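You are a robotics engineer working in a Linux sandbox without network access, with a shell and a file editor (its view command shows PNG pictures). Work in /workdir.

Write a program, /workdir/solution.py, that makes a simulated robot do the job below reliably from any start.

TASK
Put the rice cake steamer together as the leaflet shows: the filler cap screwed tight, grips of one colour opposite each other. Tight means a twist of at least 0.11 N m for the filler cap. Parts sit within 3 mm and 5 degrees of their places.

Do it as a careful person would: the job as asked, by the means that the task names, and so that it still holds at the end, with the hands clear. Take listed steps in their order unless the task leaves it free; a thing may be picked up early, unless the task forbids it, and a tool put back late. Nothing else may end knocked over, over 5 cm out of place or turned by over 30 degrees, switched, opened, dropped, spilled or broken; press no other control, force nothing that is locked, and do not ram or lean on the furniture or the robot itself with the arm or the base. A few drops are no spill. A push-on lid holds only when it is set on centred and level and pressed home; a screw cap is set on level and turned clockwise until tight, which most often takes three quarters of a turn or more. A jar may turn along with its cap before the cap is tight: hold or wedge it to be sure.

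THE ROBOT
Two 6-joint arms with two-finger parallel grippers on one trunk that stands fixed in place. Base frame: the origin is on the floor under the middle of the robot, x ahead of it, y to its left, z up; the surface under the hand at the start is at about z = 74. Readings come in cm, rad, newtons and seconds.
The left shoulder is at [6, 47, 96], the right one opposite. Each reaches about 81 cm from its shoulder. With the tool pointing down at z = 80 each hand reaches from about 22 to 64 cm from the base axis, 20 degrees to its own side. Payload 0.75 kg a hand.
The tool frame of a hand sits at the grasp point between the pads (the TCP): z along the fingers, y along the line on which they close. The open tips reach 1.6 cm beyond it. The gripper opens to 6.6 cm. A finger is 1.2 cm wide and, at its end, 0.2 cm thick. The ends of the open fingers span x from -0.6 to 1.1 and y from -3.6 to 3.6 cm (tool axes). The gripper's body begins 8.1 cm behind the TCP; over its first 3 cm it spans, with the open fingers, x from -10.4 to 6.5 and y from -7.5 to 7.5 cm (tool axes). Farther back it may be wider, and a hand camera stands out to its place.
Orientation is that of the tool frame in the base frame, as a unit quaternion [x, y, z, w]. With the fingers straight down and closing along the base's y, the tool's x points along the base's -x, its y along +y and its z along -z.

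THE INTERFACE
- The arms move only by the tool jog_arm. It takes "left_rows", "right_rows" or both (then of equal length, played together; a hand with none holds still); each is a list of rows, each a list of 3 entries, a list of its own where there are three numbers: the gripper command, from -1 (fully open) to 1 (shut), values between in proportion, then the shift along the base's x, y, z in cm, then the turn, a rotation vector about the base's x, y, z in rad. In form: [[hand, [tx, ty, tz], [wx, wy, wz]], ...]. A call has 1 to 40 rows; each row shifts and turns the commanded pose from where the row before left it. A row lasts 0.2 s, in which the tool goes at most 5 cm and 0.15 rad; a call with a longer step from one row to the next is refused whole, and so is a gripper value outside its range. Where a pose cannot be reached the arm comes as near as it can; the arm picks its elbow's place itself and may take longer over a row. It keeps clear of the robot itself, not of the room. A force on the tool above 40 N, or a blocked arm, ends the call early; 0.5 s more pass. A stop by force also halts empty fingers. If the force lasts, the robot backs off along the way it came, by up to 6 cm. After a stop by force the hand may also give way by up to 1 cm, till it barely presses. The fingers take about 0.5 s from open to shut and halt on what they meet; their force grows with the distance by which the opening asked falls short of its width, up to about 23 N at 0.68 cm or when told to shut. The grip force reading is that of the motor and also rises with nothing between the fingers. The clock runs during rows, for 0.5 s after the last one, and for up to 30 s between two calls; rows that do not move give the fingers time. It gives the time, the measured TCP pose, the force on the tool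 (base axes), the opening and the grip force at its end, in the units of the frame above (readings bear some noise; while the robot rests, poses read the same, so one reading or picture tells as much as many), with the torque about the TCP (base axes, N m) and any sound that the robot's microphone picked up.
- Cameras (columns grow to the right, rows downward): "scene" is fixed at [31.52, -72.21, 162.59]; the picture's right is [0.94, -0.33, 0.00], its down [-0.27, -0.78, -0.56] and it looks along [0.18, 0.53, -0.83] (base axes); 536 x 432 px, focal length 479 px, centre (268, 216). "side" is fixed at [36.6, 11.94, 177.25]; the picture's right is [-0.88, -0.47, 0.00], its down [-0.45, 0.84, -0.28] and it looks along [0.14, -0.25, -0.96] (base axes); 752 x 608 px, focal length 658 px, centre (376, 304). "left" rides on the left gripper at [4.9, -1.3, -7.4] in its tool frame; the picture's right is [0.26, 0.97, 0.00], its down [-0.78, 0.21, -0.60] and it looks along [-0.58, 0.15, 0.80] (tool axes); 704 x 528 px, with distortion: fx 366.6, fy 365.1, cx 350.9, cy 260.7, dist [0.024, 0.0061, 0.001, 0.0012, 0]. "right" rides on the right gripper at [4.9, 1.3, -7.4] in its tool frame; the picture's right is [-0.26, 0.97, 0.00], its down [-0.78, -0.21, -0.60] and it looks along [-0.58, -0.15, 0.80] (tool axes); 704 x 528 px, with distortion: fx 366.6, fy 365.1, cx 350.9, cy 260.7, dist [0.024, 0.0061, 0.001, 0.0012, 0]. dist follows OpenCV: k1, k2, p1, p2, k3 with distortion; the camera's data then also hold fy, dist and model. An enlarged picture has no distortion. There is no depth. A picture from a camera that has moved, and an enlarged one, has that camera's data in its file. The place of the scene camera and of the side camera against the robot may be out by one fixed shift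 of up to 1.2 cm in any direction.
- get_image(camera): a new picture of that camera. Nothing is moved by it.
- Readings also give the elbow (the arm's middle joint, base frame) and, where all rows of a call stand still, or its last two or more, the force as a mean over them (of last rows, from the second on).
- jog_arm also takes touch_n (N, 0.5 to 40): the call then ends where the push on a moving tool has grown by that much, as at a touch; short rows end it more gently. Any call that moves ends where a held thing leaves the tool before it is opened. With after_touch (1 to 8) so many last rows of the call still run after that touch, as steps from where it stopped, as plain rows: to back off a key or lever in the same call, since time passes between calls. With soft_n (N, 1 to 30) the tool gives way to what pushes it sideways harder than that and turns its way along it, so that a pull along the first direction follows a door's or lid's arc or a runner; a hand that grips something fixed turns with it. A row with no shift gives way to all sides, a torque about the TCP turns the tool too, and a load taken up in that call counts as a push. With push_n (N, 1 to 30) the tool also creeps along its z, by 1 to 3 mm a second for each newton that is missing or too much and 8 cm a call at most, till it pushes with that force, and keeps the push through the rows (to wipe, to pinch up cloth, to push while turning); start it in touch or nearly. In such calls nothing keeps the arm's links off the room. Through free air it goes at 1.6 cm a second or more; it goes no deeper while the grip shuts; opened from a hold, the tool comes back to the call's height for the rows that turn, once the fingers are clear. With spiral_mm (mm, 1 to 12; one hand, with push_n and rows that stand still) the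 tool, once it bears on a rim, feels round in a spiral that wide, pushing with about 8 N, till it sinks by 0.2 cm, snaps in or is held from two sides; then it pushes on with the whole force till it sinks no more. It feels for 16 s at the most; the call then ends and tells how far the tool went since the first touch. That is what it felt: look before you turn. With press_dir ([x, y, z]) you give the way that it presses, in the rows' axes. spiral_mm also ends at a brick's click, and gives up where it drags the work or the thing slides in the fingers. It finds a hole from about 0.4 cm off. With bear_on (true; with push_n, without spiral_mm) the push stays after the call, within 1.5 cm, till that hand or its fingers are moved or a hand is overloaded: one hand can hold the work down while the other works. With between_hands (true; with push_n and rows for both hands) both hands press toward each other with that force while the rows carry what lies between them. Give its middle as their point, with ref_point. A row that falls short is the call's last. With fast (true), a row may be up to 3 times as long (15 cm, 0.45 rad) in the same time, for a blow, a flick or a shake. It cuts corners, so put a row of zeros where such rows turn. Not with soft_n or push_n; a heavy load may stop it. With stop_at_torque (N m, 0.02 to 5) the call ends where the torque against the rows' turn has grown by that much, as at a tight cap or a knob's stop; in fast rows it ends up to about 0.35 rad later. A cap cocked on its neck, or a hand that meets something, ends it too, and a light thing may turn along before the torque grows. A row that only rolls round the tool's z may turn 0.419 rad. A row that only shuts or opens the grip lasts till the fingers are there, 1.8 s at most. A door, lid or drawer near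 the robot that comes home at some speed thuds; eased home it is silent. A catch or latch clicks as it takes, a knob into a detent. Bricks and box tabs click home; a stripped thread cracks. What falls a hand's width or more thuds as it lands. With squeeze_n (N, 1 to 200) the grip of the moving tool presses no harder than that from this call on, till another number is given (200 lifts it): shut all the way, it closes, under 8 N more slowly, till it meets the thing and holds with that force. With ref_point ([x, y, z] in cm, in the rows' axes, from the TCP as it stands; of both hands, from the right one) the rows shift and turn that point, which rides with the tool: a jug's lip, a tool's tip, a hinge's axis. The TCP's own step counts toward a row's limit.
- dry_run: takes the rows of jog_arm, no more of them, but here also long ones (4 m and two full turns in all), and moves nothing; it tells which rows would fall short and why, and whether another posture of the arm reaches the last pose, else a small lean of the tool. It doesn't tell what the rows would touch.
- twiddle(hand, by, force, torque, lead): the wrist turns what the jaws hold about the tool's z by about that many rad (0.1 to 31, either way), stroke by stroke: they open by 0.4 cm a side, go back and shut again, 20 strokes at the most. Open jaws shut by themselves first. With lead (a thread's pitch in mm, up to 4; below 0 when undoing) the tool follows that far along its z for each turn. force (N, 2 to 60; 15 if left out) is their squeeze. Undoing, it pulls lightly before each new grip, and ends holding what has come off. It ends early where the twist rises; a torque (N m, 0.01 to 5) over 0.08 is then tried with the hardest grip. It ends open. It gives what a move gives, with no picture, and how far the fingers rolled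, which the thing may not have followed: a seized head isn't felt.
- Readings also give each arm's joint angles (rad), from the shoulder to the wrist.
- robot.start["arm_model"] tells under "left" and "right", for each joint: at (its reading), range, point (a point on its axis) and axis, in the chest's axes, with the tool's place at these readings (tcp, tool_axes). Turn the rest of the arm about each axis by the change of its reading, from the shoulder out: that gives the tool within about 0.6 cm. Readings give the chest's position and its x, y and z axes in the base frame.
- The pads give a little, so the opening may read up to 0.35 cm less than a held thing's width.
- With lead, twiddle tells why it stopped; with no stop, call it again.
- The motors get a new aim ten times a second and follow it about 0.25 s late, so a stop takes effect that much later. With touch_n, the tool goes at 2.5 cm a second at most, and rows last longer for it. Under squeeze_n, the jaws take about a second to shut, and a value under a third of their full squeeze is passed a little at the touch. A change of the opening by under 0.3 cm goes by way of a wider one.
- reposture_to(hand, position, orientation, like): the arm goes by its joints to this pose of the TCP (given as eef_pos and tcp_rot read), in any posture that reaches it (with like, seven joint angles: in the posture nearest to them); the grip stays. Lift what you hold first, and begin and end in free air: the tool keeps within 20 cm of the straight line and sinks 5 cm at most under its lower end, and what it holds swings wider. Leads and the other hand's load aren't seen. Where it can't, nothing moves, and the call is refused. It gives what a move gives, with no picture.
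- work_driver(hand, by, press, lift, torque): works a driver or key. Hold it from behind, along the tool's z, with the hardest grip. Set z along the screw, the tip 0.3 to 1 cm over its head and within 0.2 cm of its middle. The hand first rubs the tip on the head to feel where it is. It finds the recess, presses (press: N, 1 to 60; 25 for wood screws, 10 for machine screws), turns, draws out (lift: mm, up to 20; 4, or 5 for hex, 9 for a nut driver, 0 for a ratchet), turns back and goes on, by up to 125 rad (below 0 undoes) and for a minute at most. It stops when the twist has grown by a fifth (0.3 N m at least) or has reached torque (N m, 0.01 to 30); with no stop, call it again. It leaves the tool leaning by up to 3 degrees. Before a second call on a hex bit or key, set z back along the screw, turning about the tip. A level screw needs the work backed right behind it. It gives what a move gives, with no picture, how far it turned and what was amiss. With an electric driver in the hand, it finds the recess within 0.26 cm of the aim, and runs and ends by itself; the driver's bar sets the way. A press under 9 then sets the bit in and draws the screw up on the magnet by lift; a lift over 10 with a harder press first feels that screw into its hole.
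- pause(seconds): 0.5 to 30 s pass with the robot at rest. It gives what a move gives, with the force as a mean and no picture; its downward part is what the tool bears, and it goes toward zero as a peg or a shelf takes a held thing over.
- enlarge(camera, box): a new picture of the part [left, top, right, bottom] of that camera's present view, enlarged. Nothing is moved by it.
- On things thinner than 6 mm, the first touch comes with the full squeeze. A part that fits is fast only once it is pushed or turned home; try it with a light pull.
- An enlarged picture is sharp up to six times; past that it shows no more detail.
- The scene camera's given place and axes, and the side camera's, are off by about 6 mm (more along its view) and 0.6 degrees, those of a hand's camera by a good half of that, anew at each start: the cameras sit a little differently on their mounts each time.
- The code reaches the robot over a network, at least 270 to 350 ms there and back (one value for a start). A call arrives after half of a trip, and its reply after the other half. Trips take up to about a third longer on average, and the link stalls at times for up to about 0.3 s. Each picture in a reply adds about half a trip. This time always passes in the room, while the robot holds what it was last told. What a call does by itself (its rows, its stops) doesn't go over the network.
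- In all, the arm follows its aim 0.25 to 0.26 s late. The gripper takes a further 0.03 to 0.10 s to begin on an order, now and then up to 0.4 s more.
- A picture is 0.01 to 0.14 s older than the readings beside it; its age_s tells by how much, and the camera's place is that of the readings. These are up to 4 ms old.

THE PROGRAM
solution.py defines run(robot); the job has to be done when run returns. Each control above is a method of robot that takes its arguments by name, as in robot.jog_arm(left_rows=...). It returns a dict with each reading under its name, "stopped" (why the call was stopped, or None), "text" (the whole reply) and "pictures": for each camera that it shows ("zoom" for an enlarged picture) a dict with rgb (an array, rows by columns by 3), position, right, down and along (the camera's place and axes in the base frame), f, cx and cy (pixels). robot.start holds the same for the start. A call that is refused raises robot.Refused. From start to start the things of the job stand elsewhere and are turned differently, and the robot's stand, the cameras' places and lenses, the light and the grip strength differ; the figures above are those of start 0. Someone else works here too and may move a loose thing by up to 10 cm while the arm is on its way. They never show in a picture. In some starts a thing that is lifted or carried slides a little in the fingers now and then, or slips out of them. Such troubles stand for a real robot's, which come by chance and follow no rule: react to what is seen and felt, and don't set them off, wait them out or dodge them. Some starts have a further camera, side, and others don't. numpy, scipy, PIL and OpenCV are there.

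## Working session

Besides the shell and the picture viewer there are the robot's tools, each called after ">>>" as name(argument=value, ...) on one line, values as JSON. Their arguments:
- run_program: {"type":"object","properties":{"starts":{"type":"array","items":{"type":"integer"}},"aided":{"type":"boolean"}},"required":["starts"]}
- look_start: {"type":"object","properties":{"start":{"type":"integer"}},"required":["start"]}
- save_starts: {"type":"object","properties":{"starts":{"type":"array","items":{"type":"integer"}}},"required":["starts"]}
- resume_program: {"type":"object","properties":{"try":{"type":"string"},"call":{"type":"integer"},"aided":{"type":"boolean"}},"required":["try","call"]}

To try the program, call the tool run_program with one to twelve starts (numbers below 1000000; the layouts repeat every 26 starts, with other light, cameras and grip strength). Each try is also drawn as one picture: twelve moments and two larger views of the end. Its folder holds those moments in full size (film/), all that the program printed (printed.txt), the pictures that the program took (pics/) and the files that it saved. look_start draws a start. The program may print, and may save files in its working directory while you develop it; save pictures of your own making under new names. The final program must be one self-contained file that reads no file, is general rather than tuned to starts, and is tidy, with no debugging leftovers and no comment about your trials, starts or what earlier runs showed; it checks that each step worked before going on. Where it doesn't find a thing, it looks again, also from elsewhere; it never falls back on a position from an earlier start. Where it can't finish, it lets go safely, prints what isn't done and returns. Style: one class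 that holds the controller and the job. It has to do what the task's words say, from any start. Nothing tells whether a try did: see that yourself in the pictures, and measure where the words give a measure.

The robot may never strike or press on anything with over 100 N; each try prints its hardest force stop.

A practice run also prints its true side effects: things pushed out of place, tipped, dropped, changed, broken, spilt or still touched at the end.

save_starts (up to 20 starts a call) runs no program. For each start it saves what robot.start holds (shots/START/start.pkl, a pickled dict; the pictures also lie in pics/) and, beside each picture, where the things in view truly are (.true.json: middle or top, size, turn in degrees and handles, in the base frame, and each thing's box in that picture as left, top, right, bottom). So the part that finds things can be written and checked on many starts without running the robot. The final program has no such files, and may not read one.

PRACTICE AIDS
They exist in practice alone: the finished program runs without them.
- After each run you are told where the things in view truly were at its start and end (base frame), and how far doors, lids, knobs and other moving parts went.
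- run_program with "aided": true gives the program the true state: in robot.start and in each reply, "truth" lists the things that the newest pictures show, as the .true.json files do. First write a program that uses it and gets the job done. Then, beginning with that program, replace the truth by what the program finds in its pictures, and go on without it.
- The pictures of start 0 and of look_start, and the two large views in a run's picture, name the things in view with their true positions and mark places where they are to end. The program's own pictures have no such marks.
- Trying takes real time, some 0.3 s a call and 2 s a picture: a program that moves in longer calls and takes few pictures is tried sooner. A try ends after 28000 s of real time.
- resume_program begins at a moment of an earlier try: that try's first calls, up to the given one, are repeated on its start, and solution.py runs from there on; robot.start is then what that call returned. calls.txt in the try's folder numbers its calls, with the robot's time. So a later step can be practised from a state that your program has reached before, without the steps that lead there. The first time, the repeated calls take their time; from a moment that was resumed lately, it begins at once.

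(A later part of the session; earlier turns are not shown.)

```bash
cd /workdir && cat src/a_head.py
```

```text
"""Assemble the rice cake steamer with two soft arms and their hand cameras.

Lengths are in cm, angles in rad. A thing's place is the middle of its foot.
"""
from copy import copy, deepcopy
from itertools import chain, product
from types import SimpleNamespace as Record

import cv2
import numpy as np
from numpy.linalg import norm
from scipy import ndimage, optimize
from scipy.sparse.csgraph import dijkstra
from scipy.spatial import cKDTree
from scipy.spatial.transform import Rotation

TABLE, TABLE_WIDTH, LEAFLET_EDGE = 74.0, 130.0, 74.5
FIELD = (26, -82), (84, 70)  # corners of the area that is searched
UP = np.array([0.0, 0.0, 1.0])
MIDDLE = np.array([46.0, 0.0, TABLE])  # both hands reach here

# radius, height: the outline. width: what the fingers close on. tip: how high over the
# foot the fingertips stay. pad: how far beyond the TCP the part's axis crosses the pads.
SHAPES = {
    'pot': Record(radius=9.8, height=8.5, bore=9.27),
    'guard': Record(radius=9.1, height=2.6, width=1.76, tip=0.75, pad=0.8),
    'lid': Record(radius=9.8, height=5.8, width=2.4, tip=2.25, pad=0.8),
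    'cap': Record(radius=1.75, height=1.9, width=3.5, tip=0.55, pad=1.0),
    'seal': Record(radius=1.9, height=1.2, width=3.8, tip=0.2, pad=1.1),
    'tube': Record(radius=1.4, height=12.0, width=2.8, tip=9.4, pad=0.2),
    'grip': Record(radius=1.85, height=5.5, width=3.7, tip=3.3, pad=0.4),
    'nozzle': Record(radius=0.9, height=4.47),
    'neck': Record(radius=1.2, height=1.74),
}
LEDGE, GUARD_PLATE = 4.6, 0.42
SPIGOT, LID_PLATE, FLANGE_TOP, NECK_TOP = 1.0, 1.33, 2.0, 3.07
NOZZLE_CIRCLE, NOZZLE_RADIUS = 5.8, 0.9
GUARD_DOTS, DOT_RADIUS = ((2.8, 8), (5.0, 16), (7.2, 24)), 0.17
RACK_BOARD, PEG_TOP, GRIP_SEAM, GRAIN = 1.2, 79.0, 0.6, 0.05

JOINTS = [0, 1, 3, 4, 5, 6]
HEAVY_JOINTS = np.array([False, True, True, False, False, False])
WRIST_TO_TOOL = np.array([[0.0, 0.0, 1.0], [0.0, 1.0, 0.0], [-1.0, 0.0, 0.0]])
FULL_OPENING, FINGER_END, FINGER_HEEL, LYING_PAD = 6.6, 1.6, 1.0, 1.0
# How far off an arm may be: joint zeros, its base's shift and lean, its camera's shift and turn.
ERROR_SPREAD = np.r_[0.03, 0.012, 0.012, 0.08, 0.04, 0.05, 0.7, 0.4, 0.35, 0.005, 0.007, 0.3, 0.25, 0.4, [0.005] * 3]
STRETCH = 59.6  # greatest distance from shoulder to wrist that is asked for

# kind, colour, how many
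PARTS = (('cap', None, 1), ('grip', 'green', 2), ('grip', 'purple', 2), ('tube', None, 4),
         ('pot', None, 1), ('lid', None, 1), ('guard', None, 1), ('seal', None, 4))
# Tool poses to survey from: reach, height, and in degrees the bearing toward the middle, swing and tilt.
SURVEY = ((30, 113, 60, 0, -8), (30, 113, 40, 0, -8), (30, 113, 20, 0, -8), (30, 113, 8, -20, -8),
          (30, 113, -24, 0, -8), (45, 104, -12, -25, -10), (45, 104, 7, -30, -10), (48, 102, 10, 35, 0),
          (42, 108, 22, -30, 12), (48, 102, 36, 30, -12), (46, 104, 52, -20, 5))
# Tool poses about a disc to calibrate from: how far short of it, height, swing and tilt.
CLOSE_UPS = ((12, 98, 0, 0), (10, 96, 1.0, 0), (10, 96, -1.0, 0),
             (7, 92, 0, 0.5), (8, 92, 0.5, 0.25), (8, 92, -0.5, 0.25))
OVERLOOKS = ((12, 103, 0, 0), (14, 105, 0.6, 0.1), (14, 105, -0.6, 0.1))
# The hand's tilts against a part's axis, in degrees. A hop moves a part to another place on the table.
INSTALL_TILTS, HOP_TILTS = (0, 10, 20, 28), (0, 10, 20, 28, 36, 44, 50)
RIGHTING_TILTS = HOP_TILTS + (-10, -20, -28, -38, -44, -50)
# What it costs, a hop being about 3, to leave a part so far from the right shoulder.
COST_OF_REACH = (30, 38, 54, 62, 64, 68, 72, 100), (2.0, 0.0, 0.0, 2.0, 4.0, 5.0, 10.0, 20.0)
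GUARD_REACH, WORK_REACH, HOOK_DEPTH, LONGEST_PUSH = 63.0, 57.5, 2.2, 15.0
SHOULDER_LIMIT, WRIST_LIMIT = 1.2, 2.1
TIGHT_TWIST, CAP_PUSH, CAP_START, PITCH, STROKE = 0.2, 5.0, 0.32, 0.2, 2.55
WIGGLE, SINK_PER_CIRCLE = 0.15, 0.14
PLAY_TO_TAKE, PLAY_TO_LEAVE = 1.7, 1.0  # how much wider than a part the fingers open
STILL = np.zeros(3), np.zeros(3)


# ---------------------------------------------------------------- geometry

def rot(vector):
    return cv2.Rodrigues(np.asarray(vector, float))[0]


def rotvec(matrix):
    return Rotation.from_matrix(matrix).as_rotvec()


def turn(axis, angle):
    """Rotation about the x (0), y (1) or z (2) axis."""
    c, s = np.cos(angle), np.sin(angle)
    return np.array([[[1, 0, 0], [0, c, -s], [0, s, c]],
                     [[c, 0, s], [0, 1, 0], [-s, 0, c]],
                     [[c, -s, 0], [s, c, 0], [0, 0, 1]]][axis])


def orient(azimuth, tilt=0.0):
    """Tool axes with the fingers down, leaning out by tilt toward azimuth; the jaws close level."""
    return turn(2, azimuth) @ turn(1, np.pi / 2 - tilt) @ WRIST_TO_TOOL


def bearing(vector):
    return np.arctan2(vector[1], vector[0])


def heading(angle):
    return np.stack([np.cos(angle), np.sin(angle), np.zeros_like(angle)], -1)


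def ring(radius, z, count, phase=0.0):
    return radius * heading(phase + np.arange(count) * 2 * np.pi / count) + z * UP


def apart(a, b):
    """Level distance."""
    return norm(a[..., :2] - b[..., :2], axis=-1)


def off_segment(point, a, b):
    """Level distance of a point from the segments a-b."""
    way, to = (b - a)[..., :2], (point - a)[..., :2]
    share = np.clip((way * to).sum(-1) / ((way * way).sum(-1) + 1e-9), 0, 1)
    return norm(to - share[..., None] * way, axis=-1)


def make_thing(kind, colour, p):
    return Record(kind=kind, colour=colour, p=p, axes=np.eye(3), seat=None, load=0, lost=False, tried=[])


def cheapest(plans):
    return min(filter(None, plans), key=lambda plan: plan.cost, default=None)


def berth(thing):
    """How far a loose thing has to stay from the middle of the pot or of a disc."""
    return SHAPES['pot'].radius + SHAPES[thing.kind].radius + (3.5 if thing.kind == 'grip' else 1.5)


def hover(thing):
    """How far over their hold on a thing the fingertips are clear of it."""
    return 2.5 if thing.kind == 'lid' else SHAPES[thing.kind].height - SHAPES[thing.kind].tip + 1.2


def lean_of(thing):
    return np.arccos(np.clip(thing.axes[2, 2], -1, 1))


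def fallen(thing):
    return lean_of(thing) > 0.1


def lying(thing):
    return lean_of(thing) > 1.0


def turn_over(thing):
    """Takes a thing's other end for its foot."""
    thing.p, thing.axes = thing.p + SHAPES[thing.kind].height * thing.axes[:, 2], thing.axes * [1, -1, -1]


# ---------------------------------------------------------------- the arm

def make_arm(model, chest):
    """Link lengths from the arm model; a mirrored arm's joints are given the usual signs."""
    side = np.sign(model['axis'][0][2])
    sign = np.array([side, 1, 1, side, 1, side])
    point, at = np.array(model['point']) + chest, np.array(model['at'])[JOINTS] * sign
    shoulder, elbow, wrist = point[1], point[3], point[5]
    upper = elbow - shoulder
    return Record(
        shoulder=shoulder, lean=np.eye(3), offsets=np.zeros(6), upper=norm(upper), fore=norm(wrist - elbow),
        hand=norm(np.array(model['tcp']) + chest - wrist),
        rise=np.arctan2(upper[2], upper @ heading(at[0])) + at[1])


def set_errors(arm, errors):
    """Sets how the real arm differs from the ideal one: joint zeros, its base's pose, its camera's mount."""
    arm.errors, arm.offsets = errors, errors[:6]
    arm.shoulder, arm.lean = arm.ideal.shoulder + errors[6:9], rot([*errors[9:11], 0])
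    arm.mount = arm.ideal.mount[0] + errors[11:14], rot(errors[14:]) @ arm.ideal.mount[1]


def elbow_of(arm, q):
    q = q + arm.offsets
    rise = arm.rise - q[1]
    return arm.shoulder + arm.upper * arm.lean @ (np.cos(rise) * heading(q[0]) + np.sin(rise) * UP)


def forward(arm, q):
    elbow, q = elbow_of(arm, q), q + arm.offsets
    fore = arm.lean @ turn(2, q[0]) @ turn(1, q[1] + q[2] - np.pi / 2)
    R = fore @ turn(0, q[3]) @ turn(1, q[4]) @ turn(0, q[5]) @ WRIST_TO_TOOL
    return elbow + arm.fore * fore[:, 0] + arm.hand * R[:, 2], R


def inverse(arm, p, R):
    """Joint angles with the elbow up; a wrist out of reach is drawn in."""
    w = (p - arm.hand * R[:, 2] - arm.shoulder) @ arm.lean
    d = min(norm(w), arm.upper + arm.fore - 0.02)
    pitch = np.arctan2(w[2], np.hypot(w[0], w[1]))
    upper = pitch + np.arccos((d * d + arm.upper ** 2 - arm.fore ** 2) / (2 * d * arm.upper))
    fore = pitch - np.arccos((d * d + arm.fore ** 2 - arm.upper ** 2) / (2 * d * arm.fore))
    M = (arm.lean @ turn(2, bearing(w)) @ turn(1, -fore)).T @ R @ WRIST_TO_TOOL.T
    way = -1 if M[2, 0] > 0 else 1
    return np.array([bearing(w), arm.rise - upper, np.pi / 2 - fore - arm.rise + upper,
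                     np.arctan2(way * M[1, 0], -way * M[2, 0]), way * np.arccos(np.clip(M[0, 0], -1, 1)),
                     np.arctan2(way * M[0, 1], way * M[0, 2])]) - arm.offsets


def jacobian(arm, q, offset):
    """How a point that rides with the tool shifts, and how the tool turns, with each joint."""
    p, R = forward(arm, q)
    poses = [forward(arm, q + 1e-4 * unit) for unit in np.eye(6)]
    return np.array([np.r_[at - p + (axes - R) @ offset, rotvec(axes @ R.T)] for at, axes in poses]).T / 1e-4


def strain(arm, p, R):
    """A cost that grows as the arm nears its full stretch or its limits, or its wrist gets straight."""
    stretch, q = norm(p - arm.hand * R[:, 2] - arm.shoulder), inverse(arm, p, R)
    if stretch > STRETCH or q[1] > SHOULDER_LIMIT or not 0.2 < q[4] < WRIST_LIMIT:
        return np.inf
    return 0.25 * max(stretch - 56.5, 0) ** 2 + 3 * max(0.45 - q[4], 0)


def within_reach(arm, p, R):
    """The same TCP place, drawn in toward the shoulder if the wrist cannot get there."""
    w = p - arm.hand * R[:, 2] - arm.shoulder
    out = np.hypot(w[0], w[1]) - np.sqrt(STRETCH ** 2 - w[2] ** 2)
    return p - max(out, 0.0) * heading(bearing(w))


def droop(arm, q):
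    """Per joint, how far it hangs off its aim, and the half-width of its friction band."""
    p, R = forward(arm, q)
    out = [(at - arm.shoulder) @ heading(q[0]) for at in (elbow_of(arm, q), p - arm.hand * R[:, 2], p)]
    load = 0.094 * out[0] + 0.092 * out[1] + 0.035 * out[2]
    sag = np.array([0, 0.0036 * load, 0.003, 0, 0, 0])
    band = np.array([0.0025, 0.0095 + 0.00145 * load, 0.008, 0.0025, 0.0037, 0.004])
    return sag, band


def hand_outline(opening):
    """Points on the fingers, the gripper's body and its cameras, in the tool frame."""
    points = []
    for back in np.arange(0.0, 9.8, 1.2):
        for side in (-1, 1):
            for x in (-0.55 - 0.04 * back, max(FINGER_HEEL, 0.55 + 0.24 * back)):
                for y in (0.0, 0.25 + 0.2 * back, 0.25 + 0.4 * back):
                    points.append((x, side * (opening / 2 + y), FINGER_END - back))
    for z, wide in ((-8.1, 5.5), (-11.1, 5.5), (-15.0, 3.0), (-20.0, 3.0)):
        points += [(x, y, z) for x in (-3.0, -1.0, 1.0, 3.0) for y in np.linspace(-wide, wide, 7)]
    points += [(x, y, z) for x in np.linspace(-10.4, -4.5, 4) for y in (-2.4, 0, 2.4) for z in (-8.1, -12)]
    points += [(x, y, z) for x in (3.8, 5.2, 6.5) for y in (-2.6, -1, 1, 2.6) for z in (-7.2, -10.5)]
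    return np.array(points)


def grasp_pose(kind, foot, azimuth, tilt, axis=UP):
    """The tool pose that holds a part, tilted against the part's axis."""
    shape, lean = SHAPES[kind], np.arctan2(-axis @ heading(azimuth), axis[2])
    R = orient(azimuth, tilt + lean)
    height = shape.tip + (FINGER_END - shape.pad) * np.cos(tilt) + FINGER_HEEL * abs(np.sin(tilt))
    return foot + height * axis - (LYING_PAD if abs(lean) > 1 else shape.pad) * R[:, 2], R


def gaps(points, solids):
    """Least distance of the points from each upright hollow cylinder (x, y, bore, radius, top)."""
    d = np.hypot(points[:, :1] - solids[:, 0], points[:, 1:2] - solids[:, 1])
    beside, above = np.maximum(d - solids[:, 3], solids[:, 2] - d), points[:, 2:] - solids[:, 4]
    return np.where((beside > 0) & (above > 0), np.hypot(beside, above), np.maximum(beside, above)).min(0)


def nozzles_of(thing):
    """A lid's nozzles as upright cylinders; other things have none."""
    tops = thing.p + ring(NOZZLE_CIRCLE, SHAPES['lid'].height, 4) @ thing.axes.T
    return [(x, y, -9, NOZZLE_RADIUS, z) for x, y, z in tops if thing.kind == 'lid']


def solids_of(thing):
    x, y, z = thing.p
    shape = SHAPES[thing.kind]
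    if fallen(thing):
        ends = thing.p + np.vstack([ring(shape.radius, height, 12) for height in (0, shape.height)]) @ thing.axes.T
        return [(*ends.mean(0)[:2], -9, apart(ends, ends.mean(0)).max(), ends[:, 2].max())]
    if thing.kind == 'pot':
        return [(x, y, shape.bore, shape.radius, z + shape.height)]
    if thing.kind == 'guard':
        return [(x, y, -9, shape.radius, z + GUARD_PLATE), (x, y, -9, shape.width / 2, z + shape.height)]
    if thing.kind == 'lid':
        return [(x, y, -9, shape.radius, z + LID_PLATE), (x, y, -9, shape.width / 2, z + NECK_TOP), *nozzles_of(thing)]
    return [(x, y, -9, shape.radius, z + shape.height)]


def underside(kind):
    """Points on a carried thing that may meet something, about its foot."""
    radius = SHAPES[kind].radius
    if radius > 5:
        return np.vstack([ring(r, 0, int(4 * r)) for r in (radius, 0.7 * radius, 0.35 * radius)])
    return np.vstack([ring(radius, z, 8) for z in (0, SHAPES[kind].height / 2)])
```

```bash
cd /workdir && cat src/b_vision.py
```

```text
# ---------------------------------------------------------------- seeing

def ramp(value, low, high):
    return np.clip((value - low) / (high - low), 0, 1)


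# Each cue is a function of log(red/green), log(blue/green) and log brightness, with the
# table's colour taken as grey. It falls by 1 or more across a clear edge of its kind.
CUES = {
    'red': lambda u, v, light: ramp(u - np.maximum(v, 0), 0.3, 0.6),
    'green': lambda u, v, light: ramp(-u, 0.25, 0.5),
    'purple': lambda u, v, light: ramp(v, 0.4, 0.7),
    'yellow': lambda u, v, light: ramp(v, -0.05, -0.22) * ramp(abs(u), 0.22, 0.13),
    'brass': lambda u, v, light: ramp(v, -0.05, -0.3),
    'metal': lambda u, v, light: ramp(v - u, 0.04, 0.18) * ramp(abs(u + v), 0.35, 0.2),
    'dark': lambda u, v, light: -light / 0.55,
    'bright': lambda u, v, light: light / 0.25,
}
# The edges that show of each kind: cue (None for the thing's own colour), radius, lower and upper end.
OUTLINES = {
    'pot': [('bright', 9.8, 8.5, 8.5), ('dark', 9.27, 8.5, 8.5), ('metal', 9.8, 8.5, 8.5)],
    'guard': [('metal', 9.1, 0.42, 0.42), ('dark', 0.88, 0.42, 2.48)],
    'lid': [('metal', 9.8, 1.33, 1.33), ('dark', 0.935, 3.07, 3.07), ('brass', 1.66, 1.33, 2.0)],
    'nozzle': [('dark', 0.615, 4.47, 4.47)],
    'neck': [('dark', 0.935, 1.74, 1.74)],
    'cap': [('red', 1.72, 0.12, 1.8)],
    'seal': [('dark', 1.88, 0.1, 1.1), ('dark', -1.01, 0.1, 1.1)],
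    'tube': [('dark', 0.97, 12.0, 12.0), ('yellow', 1.38, 0.12, 12.0), ('bright', 1.36, 12.0, 12.0)],
    'grip': [(None, 1.83, 0.12, 5.5), ('dark', 1.45, 5.5, 5.5)],
}


def cue(name, colour):
    red, green, blue = np.moveaxis(np.log(colour[..., :3] + 8), -1, 0)
    return CUES[name](red - green, blue - green, (red + green + blue) / 3)


def marks_of(thing, detail=True):
    """What shows of a thing, as (cue, radius, low, high, centres) in its own frame.

    A mark is the outline of a cylinder, of a hole (radius below 0) or of a flat disc.
    With detail, a disc's last mark tells how it is turned.
    """
    marks = [(name or thing.colour, *sizes, np.zeros((1, 3))) for name, *sizes in OUTLINES[thing.kind]]
    if thing.load or (thing.seat and thing.kind in ('seal', 'grip')):
        marks = marks[:1]
    if thing.load:
        name, radius, low, high = OUTLINES['cap'][0]
        marks.append((name, radius, low + FLANGE_TOP, high + FLANGE_TOP, np.zeros((1, 3))))
    if detail and thing.kind == 'guard':
        marks.append(('dark', DOT_RADIUS, 0, 0, np.vstack([ring(r, GUARD_PLATE, count) for r, count in GUARD_DOTS])))
    if detail and thing.kind == 'lid':
        marks.append((*OUTLINES['nozzle' if thing.load < 5 else 'seal'][0], ring(NOZZLE_CIRCLE, LID_PLATE, 4)))
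    return marks


def contour(mark, eye, density):
    """Samples of a mark as seen from each eye (thing's frame): point, outward, along, shows."""
    _, radius, low, high, centres = mark
    sign, radius = np.sign(radius), abs(radius)
    count = int(np.clip(density * np.sqrt(radius), 4, 4 * density))
    out = np.tile(ring(1.0, 0, count, 0.1), (len(centres), 1))
    rim = np.repeat(centres, count, 0) + radius * out
    sight = eye[:, None] - rim
    facing = sign * (sight * out).sum(-1) > 0
    if low == high:
        parts = [(rim + high * UP, out, np.cross(UP, out), sight[..., 2] > high + 0.15 * norm(sight, axis=-1))]
    else:
        parts = []
        for z, other, way in ((high, low, 1), (low, high, -1)):
            shows = facing != (way * (sight[..., 2] - z) > 0)
            if sign < 0:
                through = rim + sight * ((other - z) / (sight[..., 2:] - z + 1e-6))
                shows &= apart(through, centres[0]) < radius
            parts.append((rim + z * UP, (sign * out + way * UP) / 2 ** 0.5, np.cross(UP, out), shows))
        if sign > 0 and high - low > radius:
            levels = np.linspace(low, high, int(density * np.sqrt(high - low) / 4) + 2)[1:-1]
            distance = np.hypot(eye[:, :1], eye[:, 1:2])
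            spread = np.arccos(np.minimum(radius / (distance + 1e-6), 1)) * np.repeat([-1, 1], len(levels))
            side = heading(np.arctan2(eye[:, 1:2], eye[:, :1]) + spread)
            parts.append((radius * side + np.tile(levels, 2)[:, None] * UP, side, UP, distance + 0 * spread > radius))
    vectors = [np.concatenate([np.broadcast_to(part[k], part[3].shape + (3,)) for part in parts], 1)
               for k in range(3)]
    return *vectors, np.concatenate([part[3] for part in parts], 1)


def project(view, points):
    x = (points - view.eye) @ view.axes
    depth = np.maximum(x[..., 2], 0.2)
    x, y = np.clip(x[..., 0] / depth, -3, 3), np.clip(x[..., 1] / depth, -3, 3)
    k1, k2, p1, p2, _ = view.dist
    r2 = x * x + y * y
    k = 1 + r2 * (k1 + k2 * np.minimum(r2, 2))
    return np.stack([x * k + 2 * p1 * x * y + p2 * (r2 + 2 * x * x),
                     y * k + 2 * p2 * x * y + p1 * (r2 + 2 * y * y)], -1) * view.focal + view.centre


def colours(view, pixels):
    """Balanced red, green and blue at rows of pixels, and last whether the view is clear there."""
    found = cv2.remap(view.image, pixels.astype(np.float32), None, cv2.INTER_LINEAR)
    return found * np.float32([*view.arm.balance, 1])


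def cover(view, points, margin):
    """Marks the outline of a convex body, given in pixels, as not clear."""
    hull = cv2.convexHull(np.clip(points, -9000, 9000).astype(np.int32))
    hidden = cv2.fillConvexPoly(np.zeros(view.image.shape[:2], np.uint8), hull, 1)
    view.image[cv2.polylines(hidden, [hull], True, 1, 2 * margin) > 0, 3] = 0


def camera_of(picture):
    axes = np.array([picture[key] for key in ('right', 'down', 'along')]).T
    return np.array(picture['position']), Rotation.from_matrix(axes).as_matrix()


def make_view(arm, picture, opening):
    """A hand camera's picture with the fingers masked, and the motor angles at which it was taken."""
    rgb = cv2.GaussianBlur(np.float32(picture['rgb']), (0, 0), 0.6)
    eye, axes = camera_of(picture)
    R = axes @ arm.ideal.mount[1].T
    view = Record(
        arm=arm, q=inverse(arm.ideal, eye - R @ arm.ideal.mount[0], R),
        image=np.dstack([rgb, np.ones(rgb.shape[:2], np.float32)]),
        focal=np.array([picture['f'], picture.get('fy', picture['f'])]),
        centre=np.array([picture['cx'], picture['cy']]) - 0.5, dist=picture.get('dist', np.zeros(5)))
    view.eye, view.axes = arm.mount
    for side in (-1, 1):
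        tip, root = (project(view, np.array([(x, side * (opening / 2 + y), FINGER_END - back)
                                             for x in (-0.55, 0.55 + 0.3 * back) for y in (0, 0.25 + 0.5 * back)]))
                     for back in (0, 5))
        cover(view, np.vstack([tip, tip + 8 * (root - tip)]), 7)
    place_camera(view)
    return view


def altered(record, **changes):
    return Record(**{**vars(record), **changes})


def place_camera(view):
    view.p, view.R = forward(view.arm, view.q)
    view.eye, view.axes = view.p + view.R @ view.arm.mount[0], view.R @ view.arm.mount[1]


def blocked(points, eye, solids):
    """Which points an upright cylinder (x, y, bore, radius, top) hides from the eye."""
    hidden = np.zeros(points.shape[:-1], bool)
    sight = eye - points
    level = (sight[..., :2] ** 2).sum(-1) + 1e-9
    for x, y, bore, radius, top in solids:
        to = np.array([x, y]) - points[..., :2]
        middle = (to * sight[..., :2]).sum(-1) / level
        half = middle ** 2 - ((to ** 2).sum(-1) - radius ** 2) / level
        enter, leave = middle - np.sqrt(abs(half)), middle + np.sqrt(abs(half))
        share = np.where(enter > 0, enter, leave if bore > 0 else 0)
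        hidden |= (half > 0) & (leave > 0) & (share < 1) & (points[..., 2] + share * sight[..., 2] < top - 0.1)
    return hidden


def match(view, marks, places, axes, reach, density=12, solids=()):
    """For each pose of a thing, how well its marks fit the picture, and how much of them is in view.

    The picture is compared at reach inside and outside each edge.
    """
    axes = np.broadcast_to(axes, places.shape + (3,))
    eye = np.einsum('hi,hij->hj', view.eye - places, axes)
    total, seen, whole = np.zeros((3, len(places)))
    for mark in marks:
        point, out, _, shows = contour(mark, eye, density)
        step = min(reach, 0.6 * abs(mark[1]), 0.25 if mark[0] == 'bright' else reach)
        inner, outer = (places[:, None] + (point + way * step * out) @ axes.swapaxes(1, 2) for way in (-1, 1))
        inside, outside = colours(view, project(view, inner)), colours(view, project(view, outer))
        clear = shows & (inside[..., 3] + outside[..., 3] > 1.99) & ~blocked(outer, view.eye, solids)
        weight = 1 / np.sqrt(shows.sum(1) + 1.0)
        total += weight * (clear * np.clip(cue(mark[0], inside) - cue(mark[0], outside), -0.3, 1)).sum(1)
        seen += weight * clear.sum(1)
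        whole += weight * shows.sum(1)
    return total / (seen + 1e-6), seen / (whole + 1e-6)


def edges(view, marks, p, axes, span, solids=()):
    """Looks across each sample of the marks for its edge, up to span units off.

    A unit is a pixel, or GRAIN on the thing if that is more. Gives the samples (thing's frame),
    their normals (units per pixel) and edge pixels, and which were found.
    """
    steps = np.arange(-span - 3, span + 3.1, 0.5)
    found = []
    for mark in marks:
        point, out, along, shows = (part[0] for part in contour(mark, ((view.eye - p) @ axes)[None], 30))
        point, out, along = point[shows], out[shows], along[shows]
        if not len(point):
            continue
        at, outward, ahead = (project(view, p + (point + 0.02 * way) @ axes.T) for way in (0, out, along))
        unit = np.clip(GRAIN * view.focal[0] / norm(p + point @ axes.T - view.eye, axis=1), 1, 4)[:, None]
        normal = (ahead - at)[:, ::-1] * [1, -1]
        normal *= unit * (np.sign(((outward - at) * normal).sum(1)) / (norm(normal, axis=1) + 1e-9))[:, None]
        profile = colours(view, at[:, None] + steps[:, None] * normal[:, None])
        value, slope = cue(mark[0], profile), norm(profile[:, 2:, :3] - profile[:, :-2, :3], axis=-1)
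        fall = np.clip(value[:, :-8] - value[:, 8:], 0, 1)[:, 1:-1]
        peak = (slope[:, 4:-4] >= slope[:, 3:-5]) & (slope[:, 4:-4] > slope[:, 5:-3])
        merit = peak * (fall > 0.3) * fall * np.sqrt(slope[:, 4:-4]) / (1 + (steps[5:-5] / span) ** 2)
        rows, best = np.arange(len(at)), merit.argmax(1) + 4
        before, top, after = (slope[rows, best + k] for k in (-1, 0, 1))
        offset = steps[best + 1] + 0.25 * np.clip((after - before) / (2 * top - before - after + 1e-6), -1, 1)
        clear = profile[:, len(steps) // 2 - 6:len(steps) // 2 + 7, 3].min(1) > 0.99
        clear &= ~blocked(p + (point + 0.1 * out) @ axes.T, view.eye, solids)
        hit = (merit.max(1) > 0) & (profile[rows, best + 4, 3] > 0.99)
        found.append([part[clear] for part in (point, normal / unit ** 2, at + offset[:, None] * normal, hit)])
    nothing = [np.zeros((0, k)) for k in (3, 2, 2)] + [np.zeros(0, bool)]
    return [np.concatenate(part) for part in zip(nothing, *found)]


def nudge(p, axes, change, frame, pivot):
    """Poses shifted by change[..., :3] and turned by change[..., 3:] about the pivot, in the frame's axes."""
    turned = Rotation.from_rotvec(change[..., 3:] @ frame.T).as_matrix()
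    return pivot + turned @ (p - pivot) + change[..., :3] @ frame.T, turned @ axes


def fit(view, marks, p, axes, spread, frame=np.eye(3), pivot=None, solids=(), spans=(6, 3, 2)):
    """Draws a pose onto the edges in the picture. spread: how far each shift and turn may go.

    The result has the pose, the share of the edges in view that agree, and their count.
    """
    pivot, free = p if pivot is None else pivot, np.flatnonzero(spread)
    scale, x = np.eye(6)[free] * spread, np.zeros(len(free))
    for span in spans:
        point, normal, pixel, hit = edges(view, marks, *nudge(p, axes, x @ scale, frame, pivot), span, solids)

        def misses(x):
            place, turned = nudge(p, axes, x @ scale, frame, pivot)
            return ((project(view, place + point @ turned.T) - pixel) * normal).sum(1)[hit]

        if hit.sum() < 8:
            return Record(p=p, axes=axes, share=0.0, count=0)
        for _ in range(4):
            miss = misses(x)
            slope = np.array([misses(x + 1e-3 * unit) - miss for unit in np.eye(len(x))]) / 1e-3
            weight = 1 / (1 + (miss / (0.25 * span)) ** 2)
            x = x - np.linalg.solve((slope * weight) @ slope.T + np.eye(len(x)), slope @ (weight * miss) + x)
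    good = (abs(misses(x)) < 1.2).sum()
    place, turned = nudge(p, axes, x @ scale, frame, pivot)
    return Record(p=place, axes=turned, share=good / len(hit), count=good)


def scan(view, marks, p, axes, reach, widths, frame=np.eye(3), pivot=None, solids=()):
    """The best pose on a grid of changes. widths: {index of a shift or turn: (half-width, step)}."""
    grid = np.meshgrid(*(step * np.arange(-round(half / step), round(half / step) + 1)
                         for half, step in widths.values()))
    change = np.zeros((grid[0].size, 6))
    change[:, list(widths)] = np.stack([values.ravel() for values in grid], 1)
    places, turned = nudge(p, axes, change, frame, p if pivot is None else pivot)
    score, seen = match(view, marks, places, turned, reach, 10, solids)
    best = (score * ramp(seen, 0.0, 0.3) * (2 + seen)).argmax()
    return Record(p=places[best], axes=turned[best], score=score[best], seen=seen[best])


def measure(view, thing, within, solids=(), rise=0.0, lean=0.0):
    """The pose of a thing that stands within some distance of where it is thought to be."""
    step, plain = max(0.15, within / 12), marks_of(thing, False)
    pose = found = scan(view, plain, thing.p, thing.axes, 0.25, {0: (within, step), 1: (within, step)}, solids=solids)
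    spread = [0.5, 0.5, rise, lean, lean, 0.15 * lying(thing)]
    turns = {'guard': (np.pi / 8, 0.015), 'lid': (np.pi / 4, 0.04)}
    if thing.kind in turns:
        pose = fit(view, plain, pose.p, pose.axes, [0.5, 0.5, 0, 0, 0, 0], solids=solids)
        pose = scan(view, marks_of(thing)[-1:], pose.p, pose.axes, 0.25,
                    {0: (0.24, 0.12), 1: (0.24, 0.12), 5: turns[thing.kind]}, pose.axes, solids=solids)
        spread[5], solids = 0.1, [*solids, *nozzles_of(altered(thing, p=pose.p, axes=pose.axes))]
    spans = (3, 2) if thing.kind == 'guard' and not lean else (6, 3, 2)
    pose = fit(view, marks_of(thing), pose.p, pose.axes, spread, solids=solids, spans=spans)
    return altered(pose, score=found.score, seen=found.seen)


def freedom(thing):
    """How unsure a thing's height and lean are: not at all in its seat or flat on the table or the rack."""
    level = thing.p[2] < TABLE + 0.3 + RACK_BOARD * (thing.kind == 'tube') and lean_of(thing) < 0.02
    if thing.seat or level or lying(thing):
        return 0.0, 0.0
    return (0.4, 0.05) if SHAPES[thing.kind].radius > 5 or fallen(thing) else (0.2, 0.0)


def measure_held(view, thing, hold):
    """The pose of a part between the fingers, where it can slide and pivot about the line of the pads."""
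    p, axes = view.p + view.R @ hold.foot, view.R @ hold.axes
    about = dict(frame=view.R, pivot=view.p + SHAPES[thing.kind].pad * view.R[:, 2],
                 solids=nozzles_of(altered(thing, p=p, axes=axes)))
    pivots = 0.002 if thing.kind == 'cap' else 0.03
    marks, spread = marks_of(thing), [0.2, 0.08, 0.15, 0.003, pivots, 0.02]
    if thing.kind in ('cap', 'tube', 'grip'):
        view = altered(view, image=np.dstack([view.image[..., :3], np.ones_like(view.image[..., 3])]))
    found = scan(view, marks, p, axes, 0.15, {0: (0.8, 0.16), 2: (0.8, 0.2), 4: (5 * pivots, 0.04)}, **about)
    kept, slid = (fit(view, marks, *start, spread, spans=(9, 5, 3), **about)
                  for start in ((p, axes), (found.p, found.axes)))
    return slid if slid.count > 1.1 * kept.count + 2 else kept


def measure_seated(view, thing, entry, solids):
    """The pose of a part that should be in its seat, but may be stuck up to entry higher or askew.

    The result tells whether it sits. A grip slides freely, and its seam may pass for its lower edge.
    """
    if SHAPES[thing.kind].radius > 5:
        pose, most_lean = measure(view, thing, 1.0, solids, rise=0.6, lean=0.1), 0.035
    else:
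        marks, lean = marks_of(thing), 0.03 * (thing.kind == 'tube')
        found = scan(view, marks, thing.p + entry / 2 * UP, np.eye(3), 0.2, {2: (entry / 2 + 0.3, 0.1)}, solids=solids)
        pose, most_lean = fit(view, marks, found.p, found.axes, [0.04, 0.04, 0.3, lean, lean, 0], solids=solids), 0.08
    low = abs(pose.p[2] - thing.p[2]) < 0.35 + GRIP_SEAM * (thing.kind == 'grip')
    return altered(pose, sits=low and apart(pose.p, thing.p) < 0.7 and pose.axes[2, 2] > np.cos(most_lean))


def level_grid(low, high, step, z):
    x, y = np.meshgrid(np.arange(low[0], high[0], step), np.arange(low[1], high[1], step))
    return np.c_[x.ravel(), y.ravel(), np.full(x.size, z)]


def starting_places(kind):
    return level_grid(*FIELD, 0.35, TABLE + RACK_BOARD * (kind == 'tube'))


def resting_places(thing, solids, low, high):
    """A grid of the places where a thing could rest. A disc may lie at any height.

    A small part lies on the table or on a broad solid, also about a thin one.
    """
    radius = SHAPES[thing.kind].radius
    if radius > 5:
        heights = [thing.p[2]] if thing.seat or thing.kind == 'pot' else TABLE + np.arange(0, 9, 2.8)
        return np.vstack([level_grid(low, high, 1.2, z) for z in heights])
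    places = level_grid(low, high, 0.6, TABLE)
    for solid in sorted(solids, key=lambda solid: solid[4]):
        distance, (bore, outer, top) = apart(places, solid), solid[2:]
        if bore < 0 and radius < outer - 1:
            places[distance < outer - radius + 0.6, 2] = top
        inner = 0.5 if outer < radius - 0.3 else bore + 0.6 - radius
        places = places[(places[:, 2] > top - 0.3) | (distance < inner) | (distance > outer + radius - 0.6)]
    return places


def attitudes(thing):
    """The ways in which a thing may stand, then those in which it may lean or lie."""
    shape = SHAPES[thing.kind]
    if thing.seat or thing.kind == 'pot':
        return [[thing.axes]]
    leans = (np.pi / 2,) if shape.height > shape.radius else (0.17, 0.35, 0.52, 0.7)
    return [[np.eye(3)], [rot(axis) for lean in leans for axis in ring(lean, 0, int(6 + 18 * np.sin(lean)))]]


def detect(view, thing, places, least=0.5):
    """Where among the places (a fine level grid) something like the thing stands upright, best first."""
    marks = marks_of(thing, detail=False)
    name, radius, _, top, centres = marks[0]
    kept = []
    for first in range(0, len(places), 20000):
        part = places[first:first + 20000]
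        score, seen = match(view, [(name, radius, top, top, centres)], part, np.eye(3), 0.35, 3)
        kept.append(part[(score > 0.3) & (seen > 0.45)])
    places = np.vstack(kept)[:30000]
    if not len(places):
        return []
    score, seen = match(view, marks, places, np.eye(3), 0.3)
    score, found = score * ramp(seen, 0.2, 0.6), []
    while score.max() > least and len(found) < 8:
        found.append(Record(p=places[score.argmax()], score=score.max(), seen=seen[score.argmax()]))
        score[apart(places, found[-1].p) < 1.5 * SHAPES[thing.kind].radius] = 0
    return found


def agreement(views, thing, places, axes, solids, reach=0.3):
    """How well all views together show a thing at each of the places, past the solids."""
    total, weights = np.zeros((2, len(places)))
    for view in views:
        score, seen = match(view, marks_of(thing, False), places, axes, reach, solids=solids)
        weight = ramp(seen, 0.3, 0.9) * np.minimum(30 / norm(places - view.eye, axis=1), 1) ** 2
        total, weights = total + score * weight, weights + weight
    return total / (weights + 0.15)


def find(views, thing, places, count, solids):
    """The places, at most so many, where the views show such a thing standing."""
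    places = np.array([f.p for view in views for f in detect(view, thing, places[apart(places, view.eye) < 62], 0.4)])
    if not len(places):
        return []
    score, found = agreement(views, thing, places, np.eye(3), solids), []
    while score.max() > 0.38 and len(found) < count:
        found.append(places[score.argmax()])
        score[apart(places, found[-1]) < 1.7 * SHAPES[thing.kind].radius] = 0
    return found


def guesses(views, thing, places, ways, solids):
    """Rough poses, turned in one of the ways, in which the views seem to show a thing over one of the places."""
    shape, marks, found = SHAPES[thing.kind], marks_of(thing, False), {}
    reach = 1.0 if shape.radius > 5 else 0.55
    for view in views:
        near = places[(colours(view, project(view, places[:, None]))[:, 0, 3] > 0.5) & (apart(places, view.eye) < 55)]
        for way, axes in enumerate(ways if len(near) else ()):
            feet = near + shape.radius * norm(axes[:2, 2]) * UP - shape.height / 2 * axes[:, 2] * [1, 1, 0]
            score, seen = match(view, marks, feet, axes, reach, 5)
            score *= ramp(seen, 0.2, 0.7) * (feet[:, 2] < TABLE + 11)
            for _ in range(3):
                foot = feet[score.argmax()]
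                found[(way, *foot)] = altered(thing, p=foot, axes=axes)
                score[apart(feet, foot) < 2] = 0
    found, kept = list(found.values()), []
    if found:
        feet, axes = np.array([f.p for f in found]), np.array([f.axes for f in found])
        for k in np.argsort(-agreement(views, thing, feet, axes, solids, reach)):
            if len(kept) < 12 and sum(apart(feet[k], other.p) < 3 for other in kept) < 3:
                kept.append(found[k])
    return kept


def recognise(views, thing, places, solids):
    """The pose, upright or not, in which the views show a thing over one of the places; None if they do not."""
    best, most = None, 0.22
    for ways in attitudes(thing):
        for guess in guesses(views, thing, places, ways, solids) if most < 0.55 else ():
            view = max(views, key=lambda view: agreement([view], guess, guess.p[None], guess.axes, solids, 0.6))
            rise, lean = freedom(guess)
            rough = fit(view, marks_of(guess, False), guess.p, guess.axes,
                        [0.8, 0.8, 2 * rise, 2 * lean, 2 * lean, 0.2 * lying(guess)], solids=solids, spans=(14, 8, 4))
            pose = measure(view, altered(guess, p=rough.p, axes=rough.axes), 0.3, solids, rise, lean)
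            merit = pose.share * agreement(views, guess, pose.p[None], pose.axes, solids)[0] - 0.06 * bool(rise)
            if pose.share > 0.45 and pose.seen > 0.35 and merit > most:
                best, most = pose, merit
    return best


def white_balance(views):
    """The gains that make the table grey."""
    places = level_grid((42, -45), (72, 45), 1.0, TABLE)[None]
    found = np.vstack([cv2.remap(view.image, np.float32(project(view, places)), None, cv2.INTER_LINEAR)[0]
                       for view in views])
    found = np.log(found[found[:, 3] > 0.99, :3] + 1)
    return np.exp(np.median(found.mean(1, keepdims=True) - found, 0))


def table_edge(views, start, outward, along):
    """How far the table's colour goes on from a line (start + along) in the direction outward."""
    steps = np.arange(0, 60, 0.5)
    places = start + steps[:, None, None] * outward + along
    found = np.hstack([colours(view, project(view, places)) * (apart(places, view.eye) < 55)[..., None]
                       for view in views])
    logs = np.log(found[..., :3] + 8)
    grey = norm(logs - logs.mean(-1, keepdims=True), axis=-1) < 0.07
    clear = found[..., 3] > 0.99
    ended = (grey & clear).sum(1) <= 0.35 * clear.sum(1)
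    return steps[np.argmax(np.r_[ended[:-2] & ended[1:-1], True])]


def sightings_of(view, thing, p, axes=np.eye(3)):
    """Rays, in the camera's axes, to the landmarks of a thing that the view shows at p."""
    if thing.kind == 'guard':
        points, error = ring(GUARD_DOTS[-1][0], GUARD_PLATE, 8), 0.0012
    elif thing.kind == 'lid':
        points, error = ring(NOZZLE_CIRCLE, SHAPES['lid'].height, 4), 0.002
    else:
        points, error = [SHAPES[thing.kind].height * (0.5 if thing.kind in ('cap', 'seal') else 1) * UP], 0.003
    foot = TABLE + RACK_BOARD * (thing.kind == 'tube')
    return [Record(view=view, label=f'{thing.kind} {thing.colour}', height=foot + point[2], error=error,
                   ray=(p + axes @ point - view.eye) @ view.axes) for point in points]


def calibrate(arms, views, sightings, tolerances):
    """Finds the arms' errors with which all views agree on where the landmarks are.

    Sightings are paired with their nearest likes, under ever tighter tolerances; the tool
    is taken to be within some millimetres of where it reads. Gives the typical miss.
    """
    rays, heights, errors = (np.array([getattr(s, key) for s in sightings]) for key in ('ray', 'height', 'error'))
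    source = np.array([[view is s.view for view in views].index(True) for s in sightings])
    labels, errors = np.array([s.label for s in sightings]), errors * norm(rays, axis=1)
    read = np.array([forward(view.arm.ideal, view.q)[0] for view in views])

    def landmarks(x):
        for arm, part in zip(arms, x.reshape(len(arms), -1)):
            set_errors(arm, part * ERROR_SPREAD)
        for view in views:
            place_camera(view)
        eyes = np.array([view.eye for view in views])[source]
        ways = np.einsum('nij,nj->ni', np.array([view.axes for view in views])[source], rays)
        return eyes + ways * ((heights - eyes[:, 2]) / ways[:, 2])[:, None]

    def misses(x):
        places = landmarks(x)
        return np.r_[((places[a] - places[b])[:, :2] / spread).ravel(), np.ravel([view.p for view in views] - read)]

    x = np.concatenate([arm.errors / ERROR_SPREAD for arm in arms])
    for tolerance in tolerances:
        places = landmarks(x)
        distance = apart(places[:, None], places[None]) + 1e3 * (labels[:, None] != labels[None])
        nearest = np.zeros(distance.shape, bool)
        for index in np.unique(source):
            members = np.flatnonzero(source == index)
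            nearest[np.arange(len(places)), members[distance[:, members].argmin(1)]] = True
        paired = nearest & nearest.T & (distance < 3 * tolerance + 0.3)
        a, b = np.nonzero(np.triu(paired, 1))
        spread = np.sqrt(errors[a] ** 2 + errors[b] ** 2 + (tolerance / 2) ** 2)[:, None]
        for _ in range(3):
            miss = misses(x)
            slope = np.array([misses(x + 1e-3 * unit) - miss for unit in np.eye(len(x))]) / 1e-3
            trust = 4 / paired.sum(1)[a] / (1 + (miss[:2 * len(a)].reshape(-1, 2) ** 2).sum(1) / 2)
            weight = np.r_[np.repeat(trust, 2), np.full(read.size, 30 / len(views))]
            x = x - np.linalg.solve((slope * weight) @ slope.T + np.eye(len(x)), slope @ (weight * miss) + x)
    places = landmarks(x)
    return np.median(apart(places[a], places[b])) if len(a) else np.inf
```

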